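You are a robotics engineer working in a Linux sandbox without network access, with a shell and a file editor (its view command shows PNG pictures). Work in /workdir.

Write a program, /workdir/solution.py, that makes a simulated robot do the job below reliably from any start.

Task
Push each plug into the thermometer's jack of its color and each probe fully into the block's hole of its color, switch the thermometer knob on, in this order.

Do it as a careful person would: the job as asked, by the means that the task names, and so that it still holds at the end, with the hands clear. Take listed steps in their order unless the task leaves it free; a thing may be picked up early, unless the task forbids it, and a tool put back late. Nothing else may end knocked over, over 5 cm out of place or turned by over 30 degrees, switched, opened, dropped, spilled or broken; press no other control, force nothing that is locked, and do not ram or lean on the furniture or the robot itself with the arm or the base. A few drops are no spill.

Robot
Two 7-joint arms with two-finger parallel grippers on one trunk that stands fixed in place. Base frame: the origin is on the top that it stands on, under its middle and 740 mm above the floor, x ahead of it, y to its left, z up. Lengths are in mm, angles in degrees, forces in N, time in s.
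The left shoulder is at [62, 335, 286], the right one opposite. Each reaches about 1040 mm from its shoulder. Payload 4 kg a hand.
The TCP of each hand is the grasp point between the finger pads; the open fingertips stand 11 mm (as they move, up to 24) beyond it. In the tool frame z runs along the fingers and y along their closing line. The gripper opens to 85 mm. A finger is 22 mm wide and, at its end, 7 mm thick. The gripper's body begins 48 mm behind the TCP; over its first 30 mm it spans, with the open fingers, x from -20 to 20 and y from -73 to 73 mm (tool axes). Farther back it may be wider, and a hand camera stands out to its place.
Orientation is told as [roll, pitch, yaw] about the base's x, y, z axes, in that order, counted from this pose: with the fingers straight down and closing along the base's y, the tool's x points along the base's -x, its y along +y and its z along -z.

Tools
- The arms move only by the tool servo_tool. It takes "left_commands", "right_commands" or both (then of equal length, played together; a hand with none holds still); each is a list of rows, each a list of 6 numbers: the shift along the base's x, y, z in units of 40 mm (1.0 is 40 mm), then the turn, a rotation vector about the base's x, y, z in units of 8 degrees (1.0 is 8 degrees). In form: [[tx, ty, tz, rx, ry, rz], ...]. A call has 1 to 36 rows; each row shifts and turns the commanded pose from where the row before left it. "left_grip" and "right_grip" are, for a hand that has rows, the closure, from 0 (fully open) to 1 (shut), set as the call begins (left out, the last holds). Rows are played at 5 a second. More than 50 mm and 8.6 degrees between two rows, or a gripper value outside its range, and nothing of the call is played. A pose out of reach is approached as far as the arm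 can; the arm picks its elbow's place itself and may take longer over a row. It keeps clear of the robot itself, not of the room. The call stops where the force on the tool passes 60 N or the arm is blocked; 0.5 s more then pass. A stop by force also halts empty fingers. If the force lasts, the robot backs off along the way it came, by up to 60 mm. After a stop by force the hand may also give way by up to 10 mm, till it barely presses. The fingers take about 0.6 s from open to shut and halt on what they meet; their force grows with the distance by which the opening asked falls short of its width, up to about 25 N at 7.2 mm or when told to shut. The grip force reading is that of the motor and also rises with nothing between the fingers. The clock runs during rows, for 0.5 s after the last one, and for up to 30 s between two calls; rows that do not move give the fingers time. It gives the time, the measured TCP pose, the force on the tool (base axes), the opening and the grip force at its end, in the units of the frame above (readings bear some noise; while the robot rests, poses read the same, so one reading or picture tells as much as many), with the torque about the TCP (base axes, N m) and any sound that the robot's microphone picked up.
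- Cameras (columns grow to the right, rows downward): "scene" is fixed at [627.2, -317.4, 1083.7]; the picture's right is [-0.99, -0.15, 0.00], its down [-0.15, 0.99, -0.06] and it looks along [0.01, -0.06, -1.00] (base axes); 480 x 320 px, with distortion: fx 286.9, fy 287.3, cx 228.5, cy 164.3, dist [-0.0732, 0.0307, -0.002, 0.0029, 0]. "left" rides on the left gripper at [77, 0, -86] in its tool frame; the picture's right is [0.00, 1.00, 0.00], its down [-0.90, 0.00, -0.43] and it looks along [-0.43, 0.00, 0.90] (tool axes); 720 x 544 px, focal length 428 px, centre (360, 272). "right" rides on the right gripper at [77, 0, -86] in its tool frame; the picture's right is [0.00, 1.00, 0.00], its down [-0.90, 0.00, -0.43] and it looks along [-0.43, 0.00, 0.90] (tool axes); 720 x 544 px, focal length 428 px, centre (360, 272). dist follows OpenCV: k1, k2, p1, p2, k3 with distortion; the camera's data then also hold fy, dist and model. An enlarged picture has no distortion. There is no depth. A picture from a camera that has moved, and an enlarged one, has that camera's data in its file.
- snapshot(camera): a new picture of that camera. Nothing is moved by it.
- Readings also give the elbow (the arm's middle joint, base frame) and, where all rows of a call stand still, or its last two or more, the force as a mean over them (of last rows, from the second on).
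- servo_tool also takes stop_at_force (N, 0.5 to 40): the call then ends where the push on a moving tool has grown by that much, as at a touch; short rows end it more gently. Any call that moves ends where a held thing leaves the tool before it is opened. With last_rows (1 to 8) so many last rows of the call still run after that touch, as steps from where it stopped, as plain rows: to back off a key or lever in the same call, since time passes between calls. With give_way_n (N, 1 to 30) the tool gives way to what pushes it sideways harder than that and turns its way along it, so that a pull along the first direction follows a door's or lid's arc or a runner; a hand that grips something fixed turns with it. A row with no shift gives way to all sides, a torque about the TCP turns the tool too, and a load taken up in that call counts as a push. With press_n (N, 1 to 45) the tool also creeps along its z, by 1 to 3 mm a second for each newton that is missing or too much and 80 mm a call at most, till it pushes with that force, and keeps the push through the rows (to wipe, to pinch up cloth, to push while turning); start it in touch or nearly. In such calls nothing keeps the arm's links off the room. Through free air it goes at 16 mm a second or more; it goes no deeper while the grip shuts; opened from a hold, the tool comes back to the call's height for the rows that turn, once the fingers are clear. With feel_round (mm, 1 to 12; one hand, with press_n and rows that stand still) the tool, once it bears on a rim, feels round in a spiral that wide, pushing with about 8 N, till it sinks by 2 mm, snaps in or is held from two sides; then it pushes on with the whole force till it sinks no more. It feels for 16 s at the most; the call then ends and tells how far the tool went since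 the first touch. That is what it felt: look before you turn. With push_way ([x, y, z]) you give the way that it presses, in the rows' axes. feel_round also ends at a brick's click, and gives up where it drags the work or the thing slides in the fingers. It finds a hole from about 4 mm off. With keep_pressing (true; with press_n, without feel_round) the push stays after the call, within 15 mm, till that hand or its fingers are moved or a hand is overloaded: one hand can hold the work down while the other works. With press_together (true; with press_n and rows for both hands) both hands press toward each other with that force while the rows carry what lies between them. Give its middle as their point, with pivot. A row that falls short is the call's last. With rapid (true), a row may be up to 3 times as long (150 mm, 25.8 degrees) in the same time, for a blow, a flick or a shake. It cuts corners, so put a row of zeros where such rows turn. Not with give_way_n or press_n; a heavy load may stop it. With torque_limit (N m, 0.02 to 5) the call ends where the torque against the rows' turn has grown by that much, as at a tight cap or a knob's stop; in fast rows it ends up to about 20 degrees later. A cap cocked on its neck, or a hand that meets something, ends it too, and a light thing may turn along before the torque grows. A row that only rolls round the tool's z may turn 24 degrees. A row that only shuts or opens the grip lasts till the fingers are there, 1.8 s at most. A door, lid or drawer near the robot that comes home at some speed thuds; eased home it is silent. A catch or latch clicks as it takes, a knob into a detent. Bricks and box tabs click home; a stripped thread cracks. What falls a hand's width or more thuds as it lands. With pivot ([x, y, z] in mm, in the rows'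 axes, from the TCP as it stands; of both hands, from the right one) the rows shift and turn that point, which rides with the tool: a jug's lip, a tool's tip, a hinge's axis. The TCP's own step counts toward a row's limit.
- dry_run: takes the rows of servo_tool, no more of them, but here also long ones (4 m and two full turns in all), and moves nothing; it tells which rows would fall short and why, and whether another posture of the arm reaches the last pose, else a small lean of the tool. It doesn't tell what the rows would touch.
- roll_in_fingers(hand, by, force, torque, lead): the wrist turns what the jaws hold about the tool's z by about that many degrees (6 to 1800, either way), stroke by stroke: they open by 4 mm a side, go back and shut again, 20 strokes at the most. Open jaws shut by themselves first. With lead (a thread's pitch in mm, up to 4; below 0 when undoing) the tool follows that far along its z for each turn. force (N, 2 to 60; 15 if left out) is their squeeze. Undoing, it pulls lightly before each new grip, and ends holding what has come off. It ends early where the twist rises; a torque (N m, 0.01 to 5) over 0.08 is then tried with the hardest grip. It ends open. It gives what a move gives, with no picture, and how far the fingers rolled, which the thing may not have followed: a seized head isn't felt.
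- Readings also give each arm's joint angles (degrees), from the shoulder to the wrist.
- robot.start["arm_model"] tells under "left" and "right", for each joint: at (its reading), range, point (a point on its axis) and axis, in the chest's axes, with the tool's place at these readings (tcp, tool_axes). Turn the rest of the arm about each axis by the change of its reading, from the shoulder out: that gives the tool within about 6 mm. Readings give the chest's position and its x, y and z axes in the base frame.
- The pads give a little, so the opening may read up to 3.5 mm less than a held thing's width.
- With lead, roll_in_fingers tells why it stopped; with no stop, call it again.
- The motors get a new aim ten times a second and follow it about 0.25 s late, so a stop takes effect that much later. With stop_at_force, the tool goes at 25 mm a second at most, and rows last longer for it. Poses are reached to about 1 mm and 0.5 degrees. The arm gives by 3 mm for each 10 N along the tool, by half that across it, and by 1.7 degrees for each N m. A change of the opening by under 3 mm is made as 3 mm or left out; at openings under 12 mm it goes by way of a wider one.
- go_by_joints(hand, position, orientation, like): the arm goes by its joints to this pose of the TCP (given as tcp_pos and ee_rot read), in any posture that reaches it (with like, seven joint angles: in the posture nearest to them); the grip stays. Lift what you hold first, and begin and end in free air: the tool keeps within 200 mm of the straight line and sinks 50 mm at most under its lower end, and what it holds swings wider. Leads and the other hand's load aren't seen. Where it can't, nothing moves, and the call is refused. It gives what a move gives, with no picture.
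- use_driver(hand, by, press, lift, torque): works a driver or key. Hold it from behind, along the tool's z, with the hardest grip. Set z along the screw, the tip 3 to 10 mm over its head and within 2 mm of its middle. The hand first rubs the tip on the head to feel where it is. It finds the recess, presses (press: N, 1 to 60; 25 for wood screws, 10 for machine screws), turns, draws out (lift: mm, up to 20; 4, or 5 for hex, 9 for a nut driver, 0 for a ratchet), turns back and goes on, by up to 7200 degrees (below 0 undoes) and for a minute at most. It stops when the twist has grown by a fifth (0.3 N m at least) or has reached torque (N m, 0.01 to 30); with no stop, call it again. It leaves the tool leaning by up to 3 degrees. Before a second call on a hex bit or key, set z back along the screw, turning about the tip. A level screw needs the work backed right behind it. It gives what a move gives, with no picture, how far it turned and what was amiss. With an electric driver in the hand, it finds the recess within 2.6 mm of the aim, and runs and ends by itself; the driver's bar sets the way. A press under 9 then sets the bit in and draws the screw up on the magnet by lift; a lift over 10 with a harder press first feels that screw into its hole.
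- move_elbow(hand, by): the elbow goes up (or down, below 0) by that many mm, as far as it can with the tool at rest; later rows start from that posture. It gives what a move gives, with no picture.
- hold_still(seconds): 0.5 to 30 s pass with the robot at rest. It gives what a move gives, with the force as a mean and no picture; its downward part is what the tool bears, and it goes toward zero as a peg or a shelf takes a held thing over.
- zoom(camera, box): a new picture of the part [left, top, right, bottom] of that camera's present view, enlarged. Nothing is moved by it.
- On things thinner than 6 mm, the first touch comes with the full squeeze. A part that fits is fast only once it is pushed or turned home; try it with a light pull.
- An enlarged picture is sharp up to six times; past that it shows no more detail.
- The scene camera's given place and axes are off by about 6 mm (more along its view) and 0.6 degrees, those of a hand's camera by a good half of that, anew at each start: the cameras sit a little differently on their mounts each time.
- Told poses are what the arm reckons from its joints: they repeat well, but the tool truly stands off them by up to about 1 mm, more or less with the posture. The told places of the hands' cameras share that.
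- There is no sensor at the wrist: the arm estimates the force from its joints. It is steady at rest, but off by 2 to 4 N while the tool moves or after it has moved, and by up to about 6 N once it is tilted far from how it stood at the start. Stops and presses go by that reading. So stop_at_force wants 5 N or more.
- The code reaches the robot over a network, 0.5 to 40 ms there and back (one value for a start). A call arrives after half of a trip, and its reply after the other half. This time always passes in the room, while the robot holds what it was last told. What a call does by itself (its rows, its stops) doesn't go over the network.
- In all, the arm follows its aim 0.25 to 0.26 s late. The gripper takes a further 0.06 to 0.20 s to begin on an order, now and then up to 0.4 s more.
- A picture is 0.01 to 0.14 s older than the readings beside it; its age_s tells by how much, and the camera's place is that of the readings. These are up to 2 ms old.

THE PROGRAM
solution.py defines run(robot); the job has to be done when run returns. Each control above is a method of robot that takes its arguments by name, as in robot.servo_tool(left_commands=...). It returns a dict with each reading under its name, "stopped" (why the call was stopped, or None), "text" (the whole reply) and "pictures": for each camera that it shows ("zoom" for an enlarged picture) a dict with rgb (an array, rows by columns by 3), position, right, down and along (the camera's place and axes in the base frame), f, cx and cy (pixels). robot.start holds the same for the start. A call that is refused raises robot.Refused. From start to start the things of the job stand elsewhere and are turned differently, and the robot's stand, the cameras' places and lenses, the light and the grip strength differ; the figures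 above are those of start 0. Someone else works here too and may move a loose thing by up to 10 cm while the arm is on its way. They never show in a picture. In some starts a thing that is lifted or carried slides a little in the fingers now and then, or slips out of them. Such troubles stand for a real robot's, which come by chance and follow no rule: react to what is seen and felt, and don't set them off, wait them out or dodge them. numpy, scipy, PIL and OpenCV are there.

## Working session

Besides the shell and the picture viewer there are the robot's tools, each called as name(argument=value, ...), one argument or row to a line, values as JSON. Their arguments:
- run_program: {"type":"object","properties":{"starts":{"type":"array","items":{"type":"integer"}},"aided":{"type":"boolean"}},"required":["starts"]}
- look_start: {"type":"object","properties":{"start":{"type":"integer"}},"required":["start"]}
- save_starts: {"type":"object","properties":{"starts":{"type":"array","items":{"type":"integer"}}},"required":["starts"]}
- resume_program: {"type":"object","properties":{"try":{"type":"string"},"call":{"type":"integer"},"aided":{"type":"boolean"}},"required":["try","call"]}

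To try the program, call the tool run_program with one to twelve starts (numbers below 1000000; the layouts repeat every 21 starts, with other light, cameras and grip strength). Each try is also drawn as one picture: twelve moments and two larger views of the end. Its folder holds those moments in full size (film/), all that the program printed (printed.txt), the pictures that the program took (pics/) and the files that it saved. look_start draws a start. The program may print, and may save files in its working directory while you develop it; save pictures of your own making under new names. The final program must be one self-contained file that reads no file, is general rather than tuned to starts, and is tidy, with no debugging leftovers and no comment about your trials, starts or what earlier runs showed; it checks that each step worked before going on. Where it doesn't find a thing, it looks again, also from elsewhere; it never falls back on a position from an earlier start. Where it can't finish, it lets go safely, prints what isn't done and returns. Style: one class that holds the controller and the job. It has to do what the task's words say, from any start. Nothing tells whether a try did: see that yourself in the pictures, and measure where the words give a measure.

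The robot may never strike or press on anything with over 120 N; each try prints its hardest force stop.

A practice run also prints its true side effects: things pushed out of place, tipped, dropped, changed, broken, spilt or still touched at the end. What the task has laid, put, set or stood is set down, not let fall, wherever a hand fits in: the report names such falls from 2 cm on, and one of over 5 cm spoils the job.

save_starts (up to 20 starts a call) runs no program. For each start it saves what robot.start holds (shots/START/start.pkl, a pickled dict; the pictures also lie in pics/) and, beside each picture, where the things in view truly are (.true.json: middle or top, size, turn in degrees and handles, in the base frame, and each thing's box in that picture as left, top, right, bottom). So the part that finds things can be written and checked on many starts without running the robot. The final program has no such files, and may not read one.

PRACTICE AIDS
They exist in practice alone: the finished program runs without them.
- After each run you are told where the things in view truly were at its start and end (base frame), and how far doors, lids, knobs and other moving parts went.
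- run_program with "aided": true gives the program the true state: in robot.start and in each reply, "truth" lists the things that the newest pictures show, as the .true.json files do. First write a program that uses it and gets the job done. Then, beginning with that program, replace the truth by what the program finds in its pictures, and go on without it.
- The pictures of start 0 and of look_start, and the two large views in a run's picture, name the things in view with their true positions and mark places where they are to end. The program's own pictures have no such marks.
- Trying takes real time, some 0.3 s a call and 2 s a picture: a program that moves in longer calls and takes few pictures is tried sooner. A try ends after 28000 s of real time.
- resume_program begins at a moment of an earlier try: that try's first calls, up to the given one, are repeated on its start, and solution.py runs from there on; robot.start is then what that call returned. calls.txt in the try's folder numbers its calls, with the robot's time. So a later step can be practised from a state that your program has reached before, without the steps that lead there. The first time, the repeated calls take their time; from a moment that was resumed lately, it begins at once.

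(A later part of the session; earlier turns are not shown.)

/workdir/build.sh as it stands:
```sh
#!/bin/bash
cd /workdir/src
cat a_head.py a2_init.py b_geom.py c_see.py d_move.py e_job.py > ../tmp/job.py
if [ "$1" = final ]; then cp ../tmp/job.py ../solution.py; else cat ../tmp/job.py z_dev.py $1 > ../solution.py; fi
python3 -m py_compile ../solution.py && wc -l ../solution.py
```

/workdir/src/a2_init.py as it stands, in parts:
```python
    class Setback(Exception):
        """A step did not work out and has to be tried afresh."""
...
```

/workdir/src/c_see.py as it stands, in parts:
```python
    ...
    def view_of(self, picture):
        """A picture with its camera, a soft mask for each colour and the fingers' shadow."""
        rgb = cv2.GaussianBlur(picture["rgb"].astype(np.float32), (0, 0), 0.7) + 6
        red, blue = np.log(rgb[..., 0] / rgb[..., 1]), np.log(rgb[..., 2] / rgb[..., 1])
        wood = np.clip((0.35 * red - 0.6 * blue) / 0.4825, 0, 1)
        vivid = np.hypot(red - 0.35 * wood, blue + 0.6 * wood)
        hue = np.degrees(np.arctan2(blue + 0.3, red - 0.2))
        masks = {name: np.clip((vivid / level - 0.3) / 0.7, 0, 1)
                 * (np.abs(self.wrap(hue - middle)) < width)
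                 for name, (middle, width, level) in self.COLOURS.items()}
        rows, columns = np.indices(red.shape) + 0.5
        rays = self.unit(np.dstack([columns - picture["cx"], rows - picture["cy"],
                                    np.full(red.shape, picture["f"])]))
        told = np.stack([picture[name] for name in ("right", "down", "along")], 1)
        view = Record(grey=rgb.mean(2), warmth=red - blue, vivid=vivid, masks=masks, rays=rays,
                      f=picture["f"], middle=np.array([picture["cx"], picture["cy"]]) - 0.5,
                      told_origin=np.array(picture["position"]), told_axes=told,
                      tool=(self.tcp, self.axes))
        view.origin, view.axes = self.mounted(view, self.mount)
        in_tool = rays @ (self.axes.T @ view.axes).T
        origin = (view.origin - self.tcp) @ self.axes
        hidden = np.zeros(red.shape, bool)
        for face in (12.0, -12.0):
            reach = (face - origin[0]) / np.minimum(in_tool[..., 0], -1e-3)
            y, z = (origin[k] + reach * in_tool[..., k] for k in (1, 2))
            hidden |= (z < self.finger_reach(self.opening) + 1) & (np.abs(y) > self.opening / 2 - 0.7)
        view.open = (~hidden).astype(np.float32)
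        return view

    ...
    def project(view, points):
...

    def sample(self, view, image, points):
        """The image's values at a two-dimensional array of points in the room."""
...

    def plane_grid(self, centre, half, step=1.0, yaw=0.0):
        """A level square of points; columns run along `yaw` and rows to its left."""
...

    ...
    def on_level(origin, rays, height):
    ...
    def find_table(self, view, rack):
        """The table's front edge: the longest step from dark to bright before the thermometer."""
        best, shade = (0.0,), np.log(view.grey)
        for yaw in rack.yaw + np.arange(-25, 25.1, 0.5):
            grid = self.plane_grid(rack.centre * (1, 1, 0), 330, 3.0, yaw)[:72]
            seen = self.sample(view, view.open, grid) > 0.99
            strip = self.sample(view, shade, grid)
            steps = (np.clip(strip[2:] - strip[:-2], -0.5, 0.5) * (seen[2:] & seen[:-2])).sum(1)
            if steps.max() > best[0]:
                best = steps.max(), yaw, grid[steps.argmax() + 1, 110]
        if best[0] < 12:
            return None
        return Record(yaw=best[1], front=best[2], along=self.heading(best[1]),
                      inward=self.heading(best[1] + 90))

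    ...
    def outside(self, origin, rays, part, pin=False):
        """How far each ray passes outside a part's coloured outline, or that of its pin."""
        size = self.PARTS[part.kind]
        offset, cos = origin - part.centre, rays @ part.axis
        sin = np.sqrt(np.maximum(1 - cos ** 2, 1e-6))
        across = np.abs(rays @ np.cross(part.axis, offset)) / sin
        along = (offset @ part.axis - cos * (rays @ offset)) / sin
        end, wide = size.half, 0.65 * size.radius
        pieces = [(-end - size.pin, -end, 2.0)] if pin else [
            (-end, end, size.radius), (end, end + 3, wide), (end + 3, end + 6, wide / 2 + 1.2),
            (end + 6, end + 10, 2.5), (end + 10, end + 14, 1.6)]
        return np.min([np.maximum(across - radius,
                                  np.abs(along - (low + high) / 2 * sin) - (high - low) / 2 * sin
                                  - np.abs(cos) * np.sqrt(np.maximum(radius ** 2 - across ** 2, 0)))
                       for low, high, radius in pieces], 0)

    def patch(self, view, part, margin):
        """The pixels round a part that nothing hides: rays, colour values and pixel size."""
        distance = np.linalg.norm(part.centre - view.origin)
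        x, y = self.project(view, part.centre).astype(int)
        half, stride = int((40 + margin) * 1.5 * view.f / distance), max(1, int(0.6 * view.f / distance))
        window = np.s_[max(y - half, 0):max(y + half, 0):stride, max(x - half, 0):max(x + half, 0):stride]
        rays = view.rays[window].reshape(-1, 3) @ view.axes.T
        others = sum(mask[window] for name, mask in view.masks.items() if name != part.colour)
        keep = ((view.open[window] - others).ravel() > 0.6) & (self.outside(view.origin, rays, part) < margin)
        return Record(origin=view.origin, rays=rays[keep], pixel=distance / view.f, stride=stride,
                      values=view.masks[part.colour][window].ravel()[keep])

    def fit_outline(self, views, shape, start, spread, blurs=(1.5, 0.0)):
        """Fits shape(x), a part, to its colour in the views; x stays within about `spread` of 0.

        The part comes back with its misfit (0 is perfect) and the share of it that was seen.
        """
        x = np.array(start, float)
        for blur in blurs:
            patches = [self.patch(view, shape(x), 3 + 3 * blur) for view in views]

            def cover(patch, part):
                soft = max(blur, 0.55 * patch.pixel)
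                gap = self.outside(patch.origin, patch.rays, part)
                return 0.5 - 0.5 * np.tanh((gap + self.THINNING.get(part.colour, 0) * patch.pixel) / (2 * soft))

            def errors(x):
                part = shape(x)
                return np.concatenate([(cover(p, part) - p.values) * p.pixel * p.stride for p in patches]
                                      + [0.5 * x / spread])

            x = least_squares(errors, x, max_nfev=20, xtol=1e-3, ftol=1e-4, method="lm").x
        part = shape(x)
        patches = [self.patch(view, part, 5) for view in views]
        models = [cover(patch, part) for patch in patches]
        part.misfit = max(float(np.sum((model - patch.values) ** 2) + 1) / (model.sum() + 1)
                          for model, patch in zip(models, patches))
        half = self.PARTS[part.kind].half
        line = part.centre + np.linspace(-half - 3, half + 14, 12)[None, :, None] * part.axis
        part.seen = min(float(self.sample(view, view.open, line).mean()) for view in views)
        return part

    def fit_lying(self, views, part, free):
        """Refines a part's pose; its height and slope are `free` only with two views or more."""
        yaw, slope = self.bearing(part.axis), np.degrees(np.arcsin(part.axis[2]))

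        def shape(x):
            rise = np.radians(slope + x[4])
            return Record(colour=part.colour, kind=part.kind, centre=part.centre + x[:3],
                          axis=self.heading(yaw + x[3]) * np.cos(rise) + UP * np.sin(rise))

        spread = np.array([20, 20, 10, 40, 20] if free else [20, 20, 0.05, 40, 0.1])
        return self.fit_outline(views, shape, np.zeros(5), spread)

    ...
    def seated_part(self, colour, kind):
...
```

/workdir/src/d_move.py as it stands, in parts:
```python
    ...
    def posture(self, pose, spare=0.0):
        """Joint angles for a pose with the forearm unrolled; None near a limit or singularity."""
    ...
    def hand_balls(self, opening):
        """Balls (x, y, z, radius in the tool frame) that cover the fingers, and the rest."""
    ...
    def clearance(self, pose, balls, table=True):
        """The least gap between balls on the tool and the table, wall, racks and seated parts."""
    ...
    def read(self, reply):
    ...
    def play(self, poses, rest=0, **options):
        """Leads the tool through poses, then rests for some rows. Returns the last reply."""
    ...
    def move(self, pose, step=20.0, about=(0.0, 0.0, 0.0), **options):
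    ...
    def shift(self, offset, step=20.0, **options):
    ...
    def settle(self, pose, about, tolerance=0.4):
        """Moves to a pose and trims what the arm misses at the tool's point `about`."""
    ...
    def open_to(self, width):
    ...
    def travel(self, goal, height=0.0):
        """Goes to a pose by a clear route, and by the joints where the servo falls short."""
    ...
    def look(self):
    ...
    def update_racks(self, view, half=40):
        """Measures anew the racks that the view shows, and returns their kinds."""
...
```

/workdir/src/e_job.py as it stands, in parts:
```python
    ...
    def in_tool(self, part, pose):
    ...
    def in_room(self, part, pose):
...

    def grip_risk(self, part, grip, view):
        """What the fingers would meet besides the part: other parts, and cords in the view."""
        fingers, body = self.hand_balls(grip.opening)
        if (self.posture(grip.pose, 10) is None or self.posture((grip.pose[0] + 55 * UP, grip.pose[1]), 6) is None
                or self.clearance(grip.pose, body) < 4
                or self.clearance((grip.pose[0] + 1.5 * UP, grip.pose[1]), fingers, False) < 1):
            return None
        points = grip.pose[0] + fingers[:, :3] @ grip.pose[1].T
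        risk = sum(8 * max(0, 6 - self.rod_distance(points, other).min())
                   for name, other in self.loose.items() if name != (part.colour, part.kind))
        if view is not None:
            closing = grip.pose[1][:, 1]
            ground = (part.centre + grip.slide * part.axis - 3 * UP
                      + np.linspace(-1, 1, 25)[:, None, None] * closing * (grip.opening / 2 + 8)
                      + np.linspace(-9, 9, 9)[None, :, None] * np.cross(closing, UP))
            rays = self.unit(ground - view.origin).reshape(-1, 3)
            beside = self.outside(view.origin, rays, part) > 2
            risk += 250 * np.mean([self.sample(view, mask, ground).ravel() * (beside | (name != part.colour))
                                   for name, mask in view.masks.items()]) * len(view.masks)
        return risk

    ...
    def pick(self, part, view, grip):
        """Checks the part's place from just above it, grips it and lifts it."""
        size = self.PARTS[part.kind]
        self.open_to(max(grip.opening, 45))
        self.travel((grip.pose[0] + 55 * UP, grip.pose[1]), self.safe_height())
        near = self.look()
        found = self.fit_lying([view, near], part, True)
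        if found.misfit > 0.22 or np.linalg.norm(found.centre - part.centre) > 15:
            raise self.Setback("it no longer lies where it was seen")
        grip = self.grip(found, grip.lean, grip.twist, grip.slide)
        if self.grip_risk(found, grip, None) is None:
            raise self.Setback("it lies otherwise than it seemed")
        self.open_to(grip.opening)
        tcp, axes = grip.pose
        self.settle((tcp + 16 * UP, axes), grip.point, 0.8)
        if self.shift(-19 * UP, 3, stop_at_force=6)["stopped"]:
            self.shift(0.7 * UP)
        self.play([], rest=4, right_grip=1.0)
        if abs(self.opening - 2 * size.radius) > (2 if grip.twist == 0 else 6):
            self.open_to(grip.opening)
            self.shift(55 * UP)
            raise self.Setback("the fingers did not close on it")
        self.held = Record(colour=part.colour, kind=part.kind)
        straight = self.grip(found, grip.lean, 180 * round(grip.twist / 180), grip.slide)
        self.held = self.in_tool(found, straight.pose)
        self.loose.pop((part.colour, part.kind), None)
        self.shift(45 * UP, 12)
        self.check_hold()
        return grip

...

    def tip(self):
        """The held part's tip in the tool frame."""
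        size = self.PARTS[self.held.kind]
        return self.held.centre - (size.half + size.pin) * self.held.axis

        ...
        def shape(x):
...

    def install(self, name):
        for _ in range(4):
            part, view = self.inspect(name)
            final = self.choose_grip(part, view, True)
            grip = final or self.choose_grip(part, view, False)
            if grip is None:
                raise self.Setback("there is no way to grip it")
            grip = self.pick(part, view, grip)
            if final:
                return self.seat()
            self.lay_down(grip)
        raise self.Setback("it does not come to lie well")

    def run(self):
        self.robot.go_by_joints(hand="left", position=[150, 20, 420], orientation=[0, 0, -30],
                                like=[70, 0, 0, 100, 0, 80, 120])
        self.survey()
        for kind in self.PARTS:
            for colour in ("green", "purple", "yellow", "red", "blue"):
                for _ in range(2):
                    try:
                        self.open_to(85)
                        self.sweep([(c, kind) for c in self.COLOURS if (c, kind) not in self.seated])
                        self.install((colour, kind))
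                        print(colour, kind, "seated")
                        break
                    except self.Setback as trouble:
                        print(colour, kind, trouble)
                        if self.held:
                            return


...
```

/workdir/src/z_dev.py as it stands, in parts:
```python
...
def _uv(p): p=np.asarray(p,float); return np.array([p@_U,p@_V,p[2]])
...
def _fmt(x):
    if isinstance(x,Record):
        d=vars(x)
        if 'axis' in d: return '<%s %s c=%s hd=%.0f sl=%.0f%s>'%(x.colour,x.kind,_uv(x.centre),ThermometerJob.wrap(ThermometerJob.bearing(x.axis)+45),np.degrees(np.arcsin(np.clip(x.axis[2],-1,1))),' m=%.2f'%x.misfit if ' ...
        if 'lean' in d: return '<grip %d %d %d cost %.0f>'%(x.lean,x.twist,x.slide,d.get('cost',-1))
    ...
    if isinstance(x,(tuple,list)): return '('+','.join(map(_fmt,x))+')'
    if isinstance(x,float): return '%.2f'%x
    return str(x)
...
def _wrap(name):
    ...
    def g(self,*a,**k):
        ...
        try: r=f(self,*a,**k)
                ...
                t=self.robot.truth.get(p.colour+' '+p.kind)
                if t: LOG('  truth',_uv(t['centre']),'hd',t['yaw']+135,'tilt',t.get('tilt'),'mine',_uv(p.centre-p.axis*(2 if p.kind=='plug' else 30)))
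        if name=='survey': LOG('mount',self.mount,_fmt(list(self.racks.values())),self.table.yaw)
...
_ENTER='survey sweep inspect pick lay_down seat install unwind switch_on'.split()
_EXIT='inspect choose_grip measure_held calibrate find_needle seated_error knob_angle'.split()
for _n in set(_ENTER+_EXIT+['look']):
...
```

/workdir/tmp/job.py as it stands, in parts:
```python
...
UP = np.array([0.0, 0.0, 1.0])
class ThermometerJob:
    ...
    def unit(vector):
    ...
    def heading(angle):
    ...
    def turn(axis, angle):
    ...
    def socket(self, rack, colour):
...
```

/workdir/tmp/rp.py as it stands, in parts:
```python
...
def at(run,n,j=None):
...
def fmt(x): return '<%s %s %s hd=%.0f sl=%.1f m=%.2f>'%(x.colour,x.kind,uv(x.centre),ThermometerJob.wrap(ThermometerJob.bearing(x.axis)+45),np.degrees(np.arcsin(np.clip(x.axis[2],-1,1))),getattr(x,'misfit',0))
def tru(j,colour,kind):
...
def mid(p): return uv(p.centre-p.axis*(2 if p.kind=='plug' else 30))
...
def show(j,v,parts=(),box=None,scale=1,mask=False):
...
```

View /workdir/tmp/a.png

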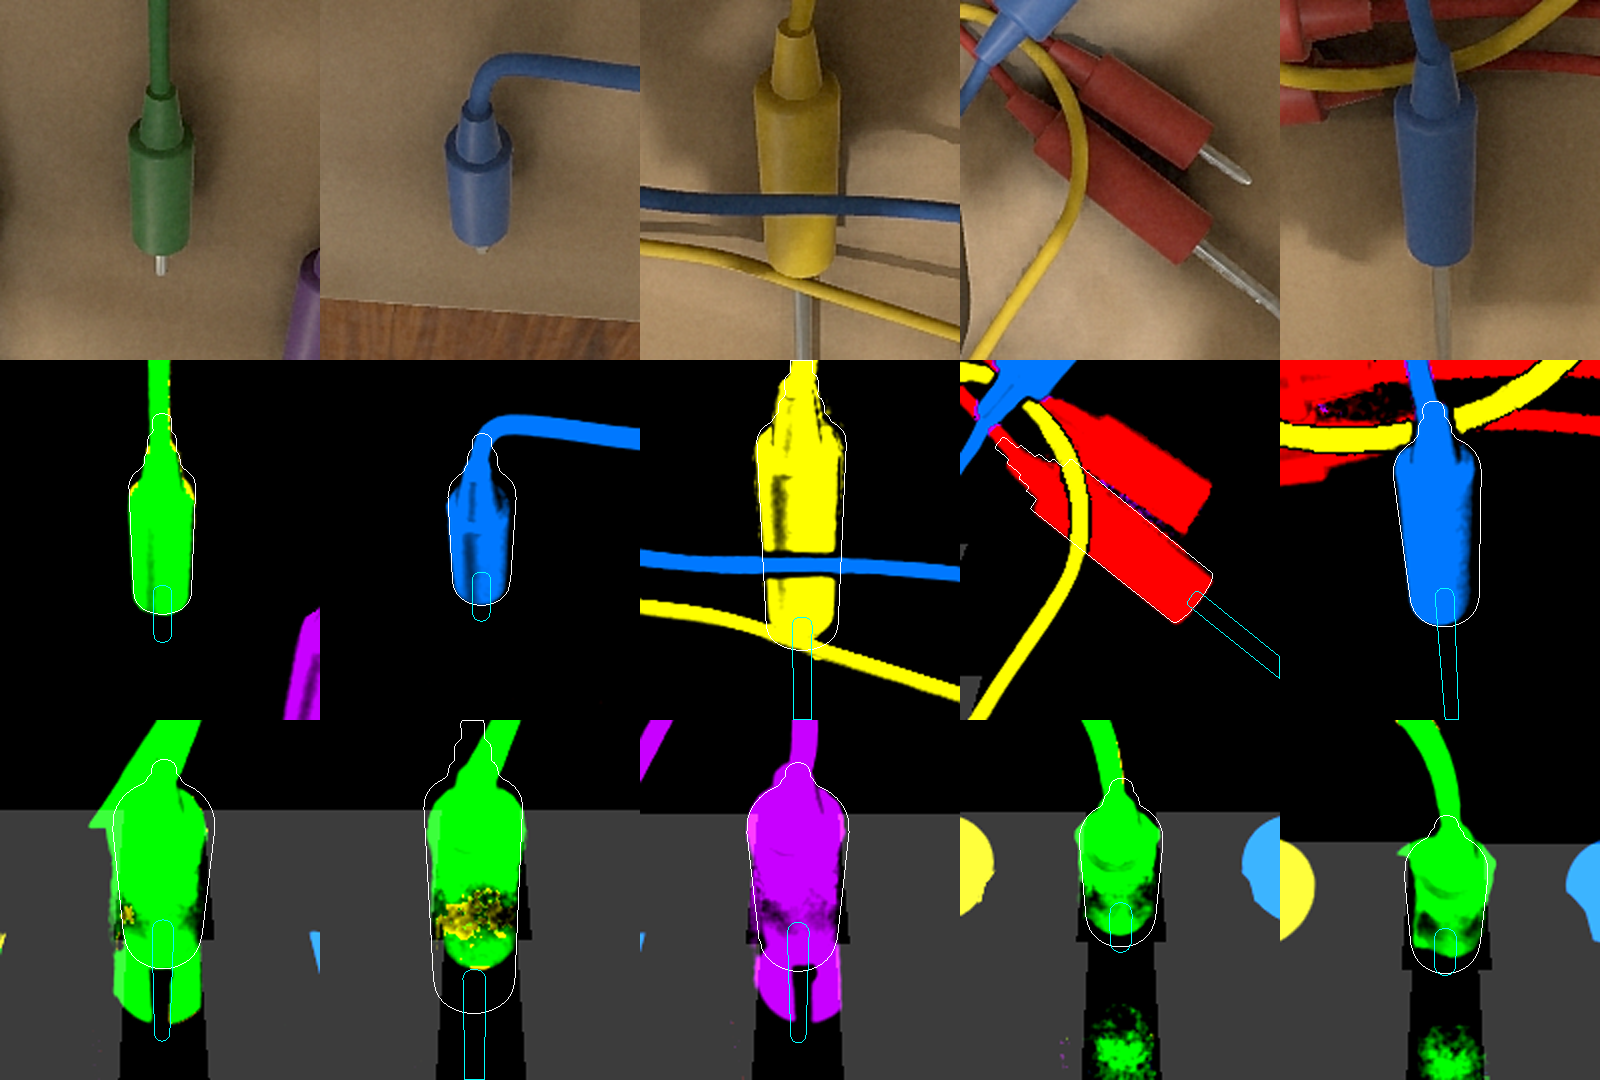

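```bash
cd /workdir; python3 - <<'E'
s=open('src/c_see.py').read()
s=s.replace("view = Record(grey=rgb.mean(2), warmth=red - blue, vivid=vivid, masks=masks, rays=rays,","view = Record(rgb=np.sqrt(rgb), shade=np.log(rgb.mean(2)), masks=masks, rays=rays,")
s=s.replace("        best, shade = (0.0,), np.log(view.grey)\n","        best = (0.0,)\n").replace("self.sample(view, shade, grid)","self.sample(view, view.shade, grid)")
s=s.replace("pieces = [(-end - size.pin, -end, 2.0)]","pieces = [(2 - end - size.pin, -end, 2.0)]")
a=s.index("    def patch(");b=s.index("    def fit_lying")
s=s[:a]+'''    def patch(self, view, part, margin, rear):
        """The unhidden pixels round a part, or round its `rear` end: rays and colour values."""
        distance = np.linalg.norm(part.centre - view.origin)
        x, y = self.project(view, part.centre).astype(int)
        half, stride = int((40 + margin) * 1.5 * view.f / distance), max(1, int(0.6 * view.f / distance))
        window = np.s_[max(y - half, 0):max(y + half, 0):stride, max(x - half, 0):max(x + half, 0):stride]
        rays = view.rays[window].reshape(-1, 3) @ view.axes.T
        others = sum(mask[window] for name, mask in view.masks.items() if name != part.colour)
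        keep = (others.ravel() < 0.4) & (self.outside(view.origin, rays, part) < margin)
        if rear:
            end = part.centre + self.PARTS[part.kind].half * part.axis - view.origin
            keep &= rays @ self.unit(np.cross(end, np.cross(part.axis, end))) > -2 / distance
        else:
            keep &= view.open[window].ravel() > 0.5
        return Record(origin=view.origin, rays=rays[keep], pixel=distance / view.f, stride=stride,
                      values=view.masks[part.colour][window].ravel()[keep])

    def fit_outline(self, views, shape, spread, rear=False, blurs=(1.5, 0.0)):
        """Fits shape(x), a part, to its colour in the views; x stays within about `spread` of 0.

        The part comes back with its misfit (0 is perfect) and the share of it that was seen.
        """
        x = np.zeros(len(spread))
        for blur in blurs:
            patches = [self.patch(view, shape(x), 3 + 3 * blur, rear) for view in views]

            def cover(patch, part):
                gap = self.outside(patch.origin, patch.rays, part) + self.THINNING.get(part.colour, 0) * patch.pixel
                return 0.5 - 0.5 * np.tanh(gap / (2 * max(blur, 0.55 * patch.pixel)))

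            def errors(x):
                part = shape(x)
                return np.concatenate([(cover(p, part) - p.values) * p.pixel * p.stride for p in patches]
                                      + [0.5 * x / spread])

            x = least_squares(errors, x, max_nfev=20, xtol=1e-3, ftol=1e-4, method="lm").x
        part = shape(x)
        patches = [self.patch(view, part, 2 if rear else 5, rear) for view in views]
        models = [cover(patch, part) for patch in patches]
        part.misfit = max(float(np.sum((model - patch.values) ** 2) + 1) / (model.sum() + 1)
                          for model, patch in zip(models, patches))
        half = self.PARTS[part.kind].half
        line = part.centre + np.linspace(-half - 3, half + 14, 12)[None, :, None] * part.axis
        part.seen = min(float(self.sample(view, view.open, line).mean()) for view in views)
        return part

'''+s[b:]
s=s.replace("self.fit_outline(views, shape, np.zeros(5), spread)","self.fit_outline(views, shape, spread)")
s+='''    def swung(self, part, axes, pitch, yaw=0.0):
        """A held part turned about its rear end: within the plane of the pads, and out of it."""
        axis = self.turn(axes[:, 1], pitch) @ part.axis
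        axis = self.unit(axis + np.radians(yaw) * axes[:, 1])
        centre = part.centre + self.PARTS[part.kind].half * (part.axis - axis)
        return Record(colour=part.colour, kind=part.kind, centre=centre, axis=axis)

    def fit_rear(self, view):
        """The held part, in the room, shifted to where the view shows its rear end."""
        part = self.in_room(self.held, view.tool)
        ways = np.stack([part.axis, view.tool[1][:, 1], np.cross(part.axis, view.tool[1][:, 1])])
        return self.fit_outline([view], lambda x: Record(**{**vars(part), "centre": part.centre + x @ ways}),
                                np.array([1.0, 1.0, 1.0]), True, (2.0, 0.8, 0.0))

    def fit_front(self, view, part):
        """The held part turned so that the front rim of its body lies on an edge in the view."""
        size, axes = self.PARTS[part.kind], view.tool[1]
        arc = np.radians(np.concatenate([np.arange(-55, -24, 5), np.arange(25, 56, 5)]
                                        + [np.arange(-20, 21, 5)] * (part.kind == "plug")))
        pitches, scores = np.arange(-20, 20.1, 0.5), []
        for pitch in pitches:
            trial = self.swung(part, axes, pitch)
            spokes = np.outer(np.cos(arc), np.cross(axes[:, 1], trial.axis)) + np.outer(np.sin(arc), axes[:, 1])
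            rim = trial.centre - size.half * trial.axis
            inner, outer = self.sample(view, view.rgb, rim + np.multiply.outer(size.radius + np.array([-0.7, 0.5]), spokes))
            scores.append(np.minimum(np.linalg.norm(outer - inner, axis=1), 6).mean() / (1 + (pitch / 20) ** 2))
        return self.swung(part, axes, pitches[np.argmax(scores)])

    def find_hole(self, view, colour, near):
        """The middle of a socket's dark hole in its bright rim, or None where it does not show."""
        step = 0.2
        grid = self.plane_grid(near, 13, step)
        radius = np.hypot(*np.mgrid[-30:31, -30:31]) * step

        def mean(image, zone):
            return cv2.filter2D(self.sample(view, image, grid), -1, (zone / zone.sum()).astype(np.float32))[30:-30, 30:-30]

        contrast = mean(view.shade, (radius > 2.3) & (radius < 2.9)) - mean(view.shade, radius < 1.8)
        disc = mean(view.masks[colour], radius > 4) * mean(1 - view.masks[colour], radius < 2.8)
        y, x = np.unravel_index((contrast + disc).argmax(), disc.shape)
        return grid[y + 30, x + 30] if contrast[y, x] > 0.3 and disc[y, x] > 0.3 else None

    def fit_needle(self, view, part, hole):
        """The held probe turned to fit its needle, seen against the disc; None if it ends off it."""
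        grid = self.plane_grid(hole, 12.5, 0.5)
        radius = np.linalg.norm(grid - hole, axis=2)
        others = sum(mask for name, mask in view.masks.items() if name != part.colour)
        rays = self.unit(grid - view.origin)
        keep = ((radius > 3.8) & (radius < 12.5) & (self.sample(view, others, grid) < 0.3)
                & (self.outside(view.origin, rays, part) > 1) & (np.abs((grid - part.centre) @ view.tool[1][:, 1]) < 8))
        rays, bare = rays[keep], 1 - self.sample(view, view.masks[part.colour], grid)[keep]

        def errors(x):
            gap = self.outside(view.origin, rays, self.swung(part, view.tool[1], *x), True)
            return 0.5 - 0.5 * np.tanh(gap / 0.6) - bare

        start = min(product(np.arange(-9, 9.1, 0.5), np.arange(-2, 2.1, 0.5)), key=lambda x: np.sum(errors(x) ** 2))
        fit = least_squares(errors, start)
        found = self.swung(part, view.tool[1], *fit.x)
        end = self.on_level(view.origin, self.unit(self.tip(found) - view.origin), hole[2])
        explained = np.sum(bare ** 2) - np.sum(fit.fun ** 2)
        return found if np.linalg.norm(end - hole) < 11 and explained > 25 else None

    def standing_out(self, view, colour, kind):
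        """How far a part stands out of its socket; None if it is not seen standing there."""
        part = self.seated_part(colour, kind)
        fits = [self.fit_outline([view], lambda x: Record(**{**vars(part), "centre": part.centre + x + out * UP}),
                                 np.array([0.05, 0.05, 20.0]), True)
                for out in np.arange(0, self.PARTS[kind].pin, 7)]
        good = [fit for fit in fits if fit.misfit < 0.3 and fit.centre[2] > part.centre[2] - 5]
        return min(good, key=lambda fit: fit.misfit).centre[2] - part.centre[2] if good else None

'''
open('src/c_see.py','w').write(s)

s=open('src/e_job.py').read()
a=s.index("        found = self.fit_lying([view, near], part, True)");b=s.index("        self.open_to(grip.opening)\n        tcp, axes")
s=s[:a]+'''        found = self.fit_lying([view, near], part, True)
        if found.misfit > 0.4 or np.linalg.norm(found.centre - part.centre) > 15:
            raise self.Setback("it no longer lies where it was seen")
        if found.centre[2] < part.centre[2] + 1.5 and abs(found.axis[2]) < 0.12:
            found = self.fit_lying([view, near], part, False)
        grip = self.grip(found, grip.lean, grip.twist, grip.slide)
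        if self.grip_risk(found, grip, None, 0) is None:
            raise self.Setback("it lies otherwise than it seemed")
'''+s[b:]
s=s.replace('''    def grip_risk(self, part, grip, view):''','''    def grip_risk(self, part, grip, view, spare=3):''')
s=s.replace('''        if (self.posture(grip.pose, 10) is None or self.posture((grip.pose[0] + 55 * UP, grip.pose[1]), 6) is None
                or self.clearance(grip.pose, body) < 4
                or self.clearance((grip.pose[0] + 1.5 * UP, grip.pose[1]), fingers, False) < 1):
''','''        above = grip.pose[0] + 55 * UP, grip.pose[1]
        if (self.posture(grip.pose, 3 * spare) is None or self.posture(above, 2 * spare) is None
                or self.clearance(grip.pose, body) < 1 + spare
                or self.clearance((grip.pose[0] + spare * UP, grip.pose[1]), fingers, False) < spare - 2):
''')
s=s.replace("        self.held = Record(colour=part.colour, kind=part.kind)\n","")
a=s.index("    def tip(self)");b=s.index("    def install")
s=s[:a]+'''    def tip(self, part):
        size = self.PARTS[part.kind]
        return part.centre - (size.half + size.pin) * part.axis

    def upright(self, point, back):
        """The pose that stands the held part upright, tip at a point, with the hand toward `back`."""
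        side = self.unit(np.cross((0, 1, 0), self.held.axis))
        axes = (np.stack([UP, back, np.cross(UP, back)], 1)
                @ np.stack([self.held.axis, side, np.cross(self.held.axis, side)]))
        return point - axes @ self.tip(self.held), axes

    def approach_side(self, hole):
        """The level direction from which the hand best comes to a socket."""
        balls = np.vstack(self.hand_balls(2 * self.PARTS[self.held.kind].radius + 12))
        options = []
        for swing in range(-40, 61, 10):
            back = self.heading(self.racks[self.held.kind].yaw - 90 + swing)
            poses = [self.upright(hole + offset, back) for offset in
                     (-self.PARTS[self.held.kind].pin * UP, 30 * UP, 60 * UP + 60 * back)]
            if all(self.posture(pose, 10) is not None for pose in poses):
                options.append((abs(swing) + 12 * max(0, 3 - self.clearance((poses[0][0] + 2 * UP, poses[0][1]), balls)), swing, back))
        if not options:
            raise self.Setback("the hand cannot come to its socket")
        return min(options)[2]

    def measure_held(self, view, front=True):
        """Refits where the held part sits between the fingers."""
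        part = self.fit_rear(view)
        if part.misfit > 0.45:
            raise self.Setback("it does not sit well in the fingers")
        self.held = self.in_tool(self.fit_front(view, part) if front else part, view.tool)
        return self.in_room(self.held, view.tool)

    def aim(self):
        """Brings the held part's tip just over its socket. Returns the hole and the hand's side."""
        colour, kind = self.held.colour, self.held.kind
        hole = self.socket(self.racks[kind], colour)
        back = self.approach_side(hole)
        self.travel(self.upright(hole + 60 * UP + 60 * back, back), 110)
        view = self.look()
        self.update_racks(view, 130)
        self.measure_held(view)
        hole = self.socket(self.racks[kind], colour)
        back = self.approach_side(hole)
        offset = 7 * np.cross(UP, back) + 3 * back if kind == "probe" else -5 * back
        self.travel(self.upright(hole + 14 * UP + offset, back), self.tcp[2])
        view = self.look()
        part = self.measure_held(view, False)
        seen = self.find_hole(view, colour, hole)
        hole = hole if seen is None else seen
        if kind == "probe":
            part = self.fit_needle(view, part, hole) or part
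            self.held = self.in_tool(part, view.tool)
        self.settle(self.upright(hole + 4 * UP, back), self.tip(self.held), 0.3)
        return hole, back

    def tip_height(self, hole):
        return (self.tcp + self.axes @ self.tip(self.held))[2] - hole[2]

    def seat(self):
        """Stands the held part over its socket and pushes it home."""
        colour, kind = self.held.colour, self.held.kind
        size = self.PARTS[kind]
        hole, back = self.aim()
        view = self.look()
        if self.shift(-12 * UP, 2, stop_at_force=6)["stopped"]:
            self.play([], rest=3, press_n=20, feel_round=4, push_way=[0, 0, -1])
        if kind == "probe":
            self.shift(-(self.tip_height(hole) + size.pin + 3) * UP, 4, stop_at_force=12)
        self.play([], rest=10, press_n=20, push_way=[0, 0, -1])
        view = self.look()
        self.held = None
        self.open_to(2 * size.radius + 13)
        self.shift(-45 * self.axes[:, 2])
        view = self.look()
        self.update_racks(view)
        out = self.standing_out(view, colour, kind)
        if out is None or out > 4:
            raise self.Setback("it did not go in")
        self.seated.add((colour, kind))

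'''+s[b:]
s=s.replace('''            for colour in ("green", "purple", "yellow", "red", "blue"):''','''            for colour in ("green", "purple", "yellow", "red", "blue")[::1 if kind == "plug" else -1]:''')
open('src/e_job.py','w').write(s)

s=open('src/z_dev.py').read()
s=s.replace("calibrate find_needle seated_error knob_angle","calibrate fit_needle find_hole standing_out knob_angle")
s=s.replace("    if isinstance(x,float)","    if isinstance(x,np.ndarray) and x.shape==(3,): return str(_uv(x))\n    if isinstance(x,float)")
s=s.replace("""'mine',_uv(p.centre-p.axis*(2 if p.kind=='plug' else 30)))""","""'err',_uv(p.centre-p.axis*(2 if p.kind=='plug' else 30)-t['centre']))""")
open('src/z_dev.py','w').write(s)
E
./build.sh; cat > tmp/t3.py <<'E'
from rp import *
ims=[]
for run,n in(('008_start4',205),('008_start4',246),('008_start4',30),('008_start4',57),('008_start0',30),('008_start0',96)):
    try: j,v=at(run,n)
    except Exception as e: print(e); continue
    p0=j.in_room(j.held,v.tool); p=j.fit_rear(v); q=j.fit_front(v,p)
    print(n,fmt(p0),fmt(p),fmt(q),mid(q),tru(j,p.colour,p.kind))
    ims.append(show(j,v,[q],(300,260,420,430),2.5))
out(ims)
E
python3 tmp/t3.py
```

```text
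1041 ../solution.py
205 <green probe [686.1 289.4 196.6] hd=-74 sl=89.6 m=0.00> <green probe [685.1 292.3 198. ] hd=-74 sl=89.6 m=0.31> <green probe [685.1 290.4 198.1] hd=90 sl=84.9 m=0.00> [685.1 287.7 168.2] truth [685.2 289.2 166. ] hd=-27 tilt=2
246 <purple probe [767.6 294.7 195.4] hd=-1 sl=89.8 m=0.00> <purple probe [767.4 295.5 194.7] hd=-1 sl=89.8 m=0.11> <purple probe [767.4 295.6 194.7] hd=-72 sl=89.5 m=0.00> [767.3 295.9 164.7] truth [767.2 294.9 165. ] hd=50 tilt=1
30 <green plug [706.3 167.5  87.9] hd=0 sl=89.9 m=0.00> <green plug [705.6 167.2  87.5] hd=0 sl=89.9 m=0.10> <green plug [705.6 168.4  87.6] hd=-89 sl=85.0 m=0.00> [705.6 168.6  85.6] truth [705.7 168.3  85. ] hd=92 tilt=3
[Errno 2] No such file or directory: 'runs/008_start4/state_057.pkl'
30 <green plug [707.1 186.3  87.8] hd=62 sl=89.9 m=0.00> <green plug [707.5 186.9  88.2] hd=62 sl=89.9 m=0.14> <green plug [707.5 187.8  88.2] hd=-88 sl=86.6 m=0.00> [707.5 187.9  86.2] truth [706.4 187.4  85. ] hd=88 tilt=3
[Errno 2] No such file or directory: 'runs/008_start0/state_096.pkl'
```

View /workdir/tmp/a.png

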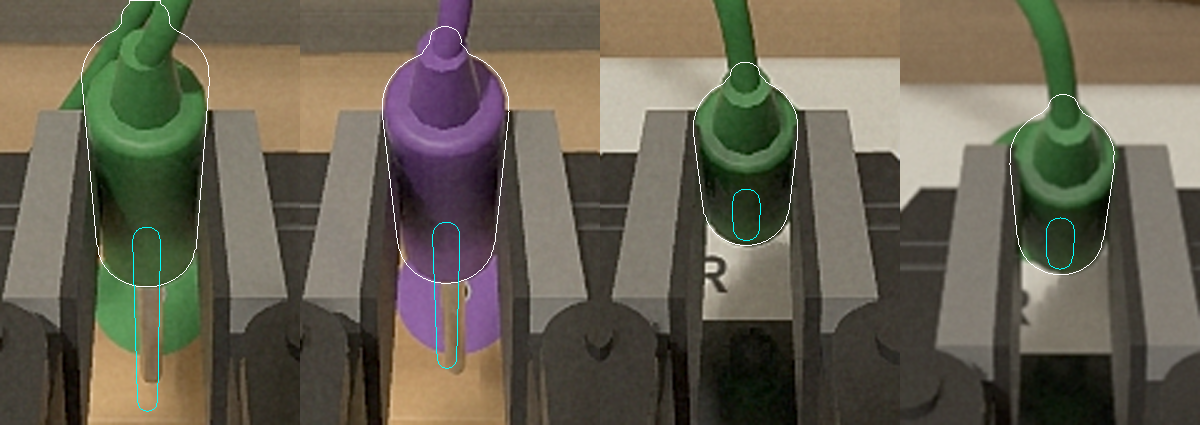

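```bash
cd /workdir; python3 - <<'E'
s=open('src/c_see.py').read()
s=s.replace('''    def patch(self, view, part, margin, rear):
        """The unhidden pixels round a part, or round its `rear` end: rays and colour values."""''','''    def patch(self, view, part, margin):
        """The pixels round a part that nothing hides: their rays and colour values."""''')
a=s.index("        keep = (others.ravel() < 0.4)");b=s.index("        return Record(origin=view.origin, rays=rays[keep]")
s=s[:a]+"        keep = ((view.open[window] - others).ravel() > 0.6) & (self.outside(view.origin, rays, part) < margin)\n"+s[b:]
s=s.replace("def fit_outline(self, views, shape, spread, rear=False, blurs=(1.5, 0.0)):","def fit_outline(self, views, shape, spread):").replace("for blur in blurs:","for blur in (1.5, 0.0):").replace("3 + 3 * blur, rear)","3 + 3 * blur)").replace("2 if rear else 5, rear)","5)")
a=s.index("    def fit_rear(");b=s.index("    def fit_front")
s=s[:a]+'''    def rear_scores(self, view, part, shifts):
        """How well the rear end of a part, shifted by each of `shifts`, lies on the view's edges."""
        size = self.PARTS[part.kind]
        end = part.centre + size.half * part.axis
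        across = self.unit(np.cross(part.axis, view.origin - end))
        near = np.cross(across, part.axis)
        arc = np.radians(np.r_[-145:146:10])
        spokes = np.outer(np.cos(arc), near) + np.outer(np.sin(arc), across)
        inner = np.vstack([end + (size.radius - 0.9) * spokes] + [
            end + rise * part.axis + side * (width - 0.8) * across for side in (-1, 1)
            for rise, width in ((7, 3.0), (9, 2.6))])
        outer = inner + 1.6 * np.vstack([spokes, -across, -across, across, across])
        inner, outer = (points + shifts[:, None] for points in (inner, outer))
        edge = np.linalg.norm(self.sample(view, view.rgb, inner) - self.sample(view, view.rgb, outer), axis=2)
        mask = view.masks[part.colour]
        coloured = self.sample(view, mask, inner)
        return (coloured * (np.minimum(edge / 5, 1) + 1 - self.sample(view, mask, outer))).mean(1) / 2

    def fit_rear(self, view):
        """The held part, in the room, shifted to where the view shows its rear end."""
        part = self.in_room(self.held, view.tool)
        ways = np.stack([part.axis, view.tool[1][:, 1], np.cross(part.axis, view.tool[1][:, 1])])
        steps = np.mgrid[-15:15.1:1.5, -3:3.1:0.25, -5:5.1:0.25].reshape(3, -1).T
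        scores = self.rear_scores(view, part, steps @ ways)
        best = np.argmax(scores - 0.01 * np.linalg.norm(steps / (2.0, 2.0, 1.0), axis=1))
        return Record(**{**vars(part), "centre": part.centre + steps[best] @ ways, "misfit": 1 - scores[best]})

'''+s[b:]
a=s.index("        part = self.seated_part(colour, kind)\n        fits")
s=s[:a]+'''        steps = np.mgrid[-1:1.1:0.5, -4:self.PARTS[kind].pin + 1:0.25].reshape(2, -1).T
        ways = np.stack([self.unit(np.cross(UP, view.axes[:, 2])), UP])
        scores = self.rear_scores(view, self.seated_part(colour, kind), steps @ ways)
        return float(steps[scores.argmax(), 1]) if scores.max() > 0.3 else None

'''
open('src/c_see.py','w').write(s)
s=open('src/e_job.py').read()
s=s.replace("if part.misfit > 0.45:","if part.misfit > 0.75:")
s=s.replace('''        self.settle(self.upright(hole + 4 * UP, back), self.tip(self.held), 0.3)
''','''        self.move(self.upright(hole + 12 * UP, back), about=self.tip(self.held))
        if not self.shift(-9 * UP, 2, stop_at_force=6)["stopped"]:
            self.settle(self.upright(hole + 3 * UP, back), self.tip(self.held), 0.4)
''')
open('src/e_job.py','w').write(s)
E
./build.sh; sed -i "s/('008_start4',57),//; s/,('008_start0',96)//" tmp/t3.py; cat >> tmp/t3.py <<'E'
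for run,n,c in(('008_start4',41,'green'),('008_start0',41,'green')):
    j,v=at(run,n); j.update_racks(v); p=j.seated_part(c,'plug'); print(j.standing_out(v,c,'plug'),j.rear_scores(v,p,np.arange(-4,8)[:,None]*UP).round(2).tolist())
    x,y=j.project(v,p.centre).astype(int); ims.append(show(j,v,[p],(x-60,y-85,x+60,y+85),2.5))
out(ims)
E
python3 tmp/t3.py
```

```text
1056 ../solution.py
205 <green probe [686.1 289.4 196.6] hd=-74 sl=89.6 m=0.00> <green probe [684.6 289.4 198.1] hd=-74 sl=89.6 m=0.35> <green probe [684.6 288.8 198.1] hd=85 sl=88.9 m=0.00> [684.6 288.3 168.1] truth [685.2 289.2 166. ] hd=-27 tilt=2
246 <purple probe [767.6 294.7 195.4] hd=-1 sl=89.8 m=0.00> <purple probe [767.4 296.2 193.9] hd=-1 sl=89.8 m=0.30> <purple probe [767.4 296.1 193.9] hd=71 sl=89.5 m=0.00> [767.3 295.8 163.9] truth [767.2 294.9 165. ] hd=50 tilt=1
30 <green plug [706.3 167.5  87.9] hd=0 sl=89.9 m=0.00> <green plug [705.5 167.5  87.9] hd=0 sl=89.9 m=0.26> <green plug [705.5 168.4  88. ] hd=-89 sl=86.0 m=0.00> [705.5 168.6  86. ] truth [705.7 168.3  85. ] hd=92 tilt=3
30 <green plug [707.1 186.3  87.8] hd=62 sl=89.9 m=0.00> <green plug [707.6 186.6  89.3] hd=62 sl=89.9 m=0.33> <green plug [707.5 187.4  89.3] hd=-88 sl=86.6 m=0.00> [707.5 187.6  87.3] truth [706.4 187.4  85. ] hd=88 tilt=3
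None [0.09000000357627869, 0.10999999940395355, 0.15000000596046448, 0.1899999976158142, 0.20999999344348907, 0.2199999988079071, 0.2199999988079071, 0.20000000298023224, 0.1899999976158142, 0.1899999976158142, 0.1899999976158142, 0.1899999976158142]
-1.0 [0.44999998807907104, 0.5, 0.5899999737739563, 0.6499999761581421, 0.5699999928474426, 0.4099999964237213, 0.3499999940395355, 0.2800000011920929, 0.20000000298023224, 0.14000000059604645, 0.10000000149011612, 0.05999999865889549]
```

View /workdir/tmp/a.png

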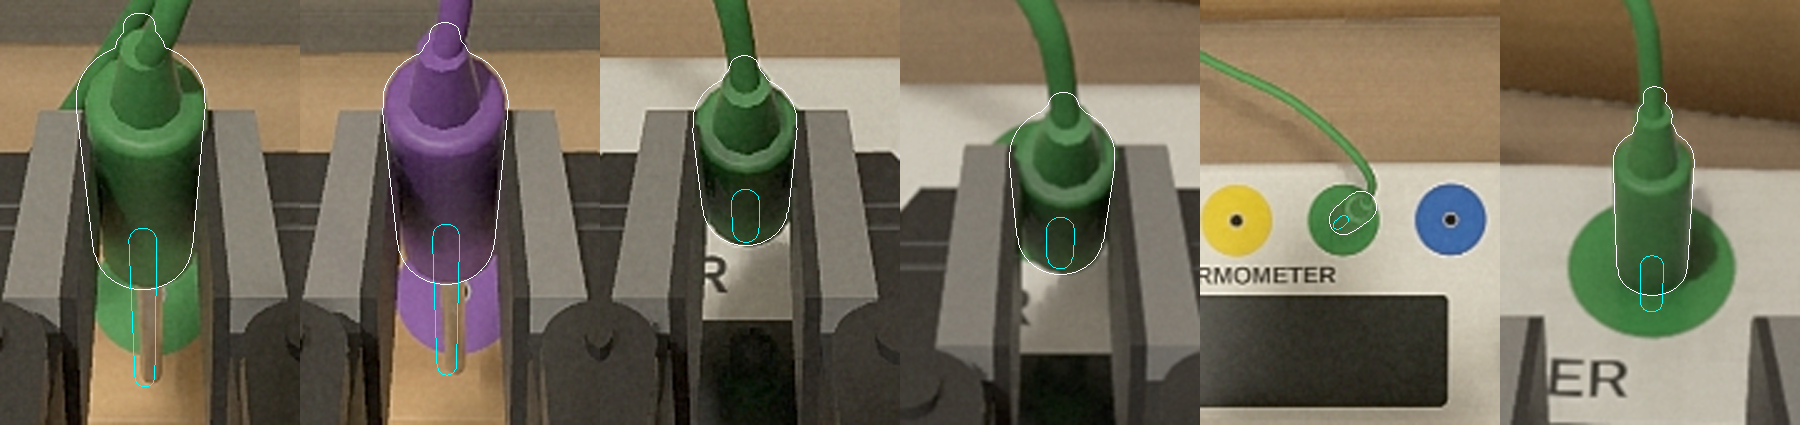

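run_program(
  starts=[0,4,10],
  aided=true,
)

```text
start 0: the program ran to its end; ended at 1133 s after 676 calls; force stops 0; side effects: th purple plug on the floor; th purple probe on the floor; picture: runs/009_start0/film.png
truly, at the start (base frame, mm): red lead middle [872.0, -500.0, 2.0]; red plug middle [793.0, -599.0, 6.0], turned -49.0 degrees; red probe middle [738.0, -589.0, 7.0], turned -49.0 degrees; yellow lead middle [829.0, -430.0, 2.0]; yellow plug middle [749.0, -528.0, 6.0], turned -48.0 degrees; yellow probe middle [695.0, -518.0, 7.0], turned -48.0 degrees; green lead middle [477.0, -141.0, 2.0]; green plug middle [405.0, -246.0, 6.0], turned -44.0 degrees; green probe middle [351.0, -240.0, 7.0], turned -44.0 degrees; blue lead middle [939.0, -522.0, 2.0]; blue plug middle [893.0, -640.0, 6.0], turned -31.0 degrees; blue probe middle [838.0, -647.0, 7.0], turned -31.0 degrees; purple lead middle [573.0, -187.0, 2.0]; purple plug middle [492.0, -285.0, 6.0], turned -49.0 degrees; purple probe middle [438.0, -275.0, 7.0], turned -49.0 degrees; thermometer knob middle [666.0, -441.0, 43.0], turned to 0.0 degrees (shut 0.0, open 90.0)
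truly, at the end (base frame, mm): red lead middle [687.0, -320.0, 93.0]; red plug middle [598.0, -321.0, 46.0], turned -21.0 degrees; red probe middle [675.0, -233.0, 72.0], turned -167.0 degrees; yellow lead middle [747.0, -388.0, 59.0]; yellow plug middle [628.0, -350.0, 46.0], turned -22.0 degrees; yellow probe middle [687.0, -528.0, 7.0], turned 139.0 degrees; green lead middle [720.0, -306.0, 53.0]; green plug middle [612.0, -337.0, 40.0], turned -162.0 degrees; green probe middle [803.0, -208.0, 7.0], turned 73.0 degrees; blue lead middle [703.0, -348.0, 71.0]; purple lead middle [500.0, -506.0, -735.0]; purple plug middle [371.0, -366.0, -734.0], turned 109.0 degrees; purple probe middle [499.0, -746.0, -733.0], turned 159.0 degrees; thermometer knob middle [677.0, -471.0, 43.0], turned to 0.1 degrees (shut 0.0, open 90.0); probe block middle [726.0, -300.0, 40.0], turned -52.0 degrees; meat thermometer middle [638.0, -400.0, 17.0], turned -44.0 degrees
truly, parts that move: thermometer knob turns from 0 (shut) to 90 (open) degrees: 0 at the start, 0 to 3 on the way, 0.1 at the end
green plug it did not go in
green plug it is not to be seen
purple plug it did not go in
purple plug it is not to be seen
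yellow plug seated
red plug it did not go in
red plug it is not to be seen
blue plug it did not go in
blue plug it is not to be seen
blue probe seated
red probe seated
yellow probe there is no way to grip it
yellow probe there is no way to grip it
purple probe it is not to be seen
purple probe it is not to be seen
green probe it did not go in
green probe there is no way to grip it
real 986 s

start 4: the program ran to its end; ended at 1066 s after 642 calls; force stops 0; side effects: none; picture: runs/009_start4/film.png
truly, at the start (base frame, mm): red lead middle [862.0, -489.0, 2.0]; red plug middle [794.0, -596.0, 6.0], turned -42.0 degrees; red probe middle [738.0, -591.0, 7.0], turned -42.0 degrees; yellow lead middle [809.0, -405.0, 2.0]; yellow plug middle [752.0, -518.0, 6.0], turned -36.0 degrees; yellow probe middle [698.0, -520.0, 7.0], turned -36.0 degrees; green lead middle [485.0, -105.0, 2.0]; green plug middle [436.0, -222.0, 6.0], turned -32.0 degrees; green probe middle [382.0, -227.0, 7.0], turned -32.0 degrees; blue lead middle [956.0, -502.0, 2.0]; blue plug middle [898.0, -614.0, 6.0], turned -37.0 degrees; blue probe middle [843.0, -615.0, 7.0], turned -37.0 degrees; purple lead middle [530.0, -179.0, 2.0]; purple plug middle [484.0, -297.0, 6.0], turned -31.0 degrees; purple probe middle [429.0, -304.0, 7.0], turned -31.0 degrees; thermometer knob middle [654.0, -453.0, 43.0], turned to 0.0 degrees (shut 0.0, open 90.0)
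truly, at the end (base frame, mm): red lead middle [673.0, -257.0, 103.0]; red plug middle [570.0, -288.0, 53.0], turned -112.0 degrees; yellow lead middle [694.0, -287.0, 101.0]; yellow plug middle [599.0, -319.0, 49.0], turned -42.0 degrees; green lead middle [649.0, -274.0, 93.0]; green plug middle [629.0, -348.0, 46.0], turned 33.0 degrees; green probe middle [707.0, -263.0, 85.0], turned -78.0 degrees; blue lead middle [632.0, -298.0, 71.0]; blue plug middle [453.0, -317.0, 10.0], turned -67.0 degrees; purple lead middle [671.0, -285.0, 85.0]; purple plug middle [657.0, -407.0, 40.0], turned 13.0 degrees; purple probe middle [766.0, -322.0, 70.0], turned -88.0 degrees; thermometer knob middle [648.0, -440.0, 43.0], turned to 0.1 degrees (shut 0.0, open 90.0); meat thermometer middle [609.0, -369.0, 17.0], turned -45.0 degrees; probe block middle [707.0, -263.0, 40.0], turned -45.0 degrees
truly, parts that move: thermometer knob turns from 0 (shut) to 90 (open) degrees: 0 at the start, 0 to 1 on the way, 0.1 at the end
green plug it did not go in
green plug seated
purple plug it did not go in
purple plug it is not to be seen
yellow plug seated
red plug it did not go in
red plug it is not to be seen
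blue plug it lies otherwise than it seemed
blue plug it lies otherwise than it seemed
blue probe it did not go in
blue probe seated
red probe seated
yellow probe the fingers did not close on it
yellow probe seated
purple probe seated
green probe it did not go in
green probe it is not to be seen
real 985 s

start 10: the program ran to its end; ended at 1086 s after 630 calls; force stops 0; side effects: none; picture: runs/009_start10/film.png
truly, at the start (base frame, mm): red lead middle [841.0, -501.0, 2.0]; red plug middle [776.0, -610.0, 6.0], turned -41.0 degrees; red probe middle [721.0, -607.0, 7.0], turned -41.0 degrees; yellow lead middle [821.0, -390.0, 2.0]; yellow plug middle [767.0, -504.0, 6.0], turned -35.0 degrees; yellow probe middle [712.0, -507.0, 7.0], turned -35.0 degrees; green lead middle [525.0, -117.0, 2.0]; green plug middle [454.0, -221.0, 6.0], turned -44.0 degrees; green probe middle [399.0, -216.0, 7.0], turned -44.0 degrees; blue lead middle [964.0, -551.0, 2.0]; blue plug middle [881.0, -648.0, 6.0], turned -50.0 degrees; blue probe middle [827.0, -636.0, 7.0], turned -50.0 degrees; purple lead middle [542.0, -191.0, 2.0]; purple plug middle [481.0, -302.0, 6.0], turned -38.0 degrees; purple probe middle [427.0, -303.0, 7.0], turned -38.0 degrees; thermometer knob middle [652.0, -444.0, 43.0], turned to 0.0 degrees (shut 0.0, open 90.0)
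truly, at the end (base frame, mm): red lead middle [705.0, -375.0, 55.0]; red probe middle [684.0, -500.0, 45.0], turned 111.0 degrees; yellow lead middle [724.0, -372.0, 60.0]; yellow probe middle [695.0, -485.0, 33.0], turned 108.0 degrees; green lead middle [702.0, -237.0, 93.0]; green plug middle [642.0, -365.0, 40.0], turned 162.0 degrees; green probe middle [710.0, -280.0, 70.0], turned -64.0 degrees; blue lead middle [710.0, -423.0, 87.0]; blue probe middle [742.0, -307.0, 70.0], turned -50.0 degrees; purple lead middle [718.0, -339.0, 70.0]; purple plug middle [673.0, -482.0, 40.0], turned -57.0 degrees; purple probe middle [774.0, -335.0, 70.0], turned -72.0 degrees; thermometer knob middle [663.0, -459.0, 43.0], turned to 0.0 degrees (shut 0.0, open 90.0); probe block middle [710.0, -280.0, 40.0], turned -41.0 degrees; meat thermometer middle [618.0, -391.0, 17.0], turned -41.0 degrees
truly, parts that move: thermometer knob turns from 0 (shut) to 90 (open) degrees: 0 at the start, 0 to 0 on the way, 0 at the end
green plug it did not go in
green plug it is not to be seen
purple plug it did not go in
purple plug it is not to be seen
yellow plug it did not go in
yellow plug it is not to be seen
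red plug seated
blue plug seated
blue probe seated
red probe it is not to be seen
red probe it is not to be seen
yellow probe there is no way to grip it
yellow probe there is no way to grip it
purple probe seated
green probe seated
real 952 s
```

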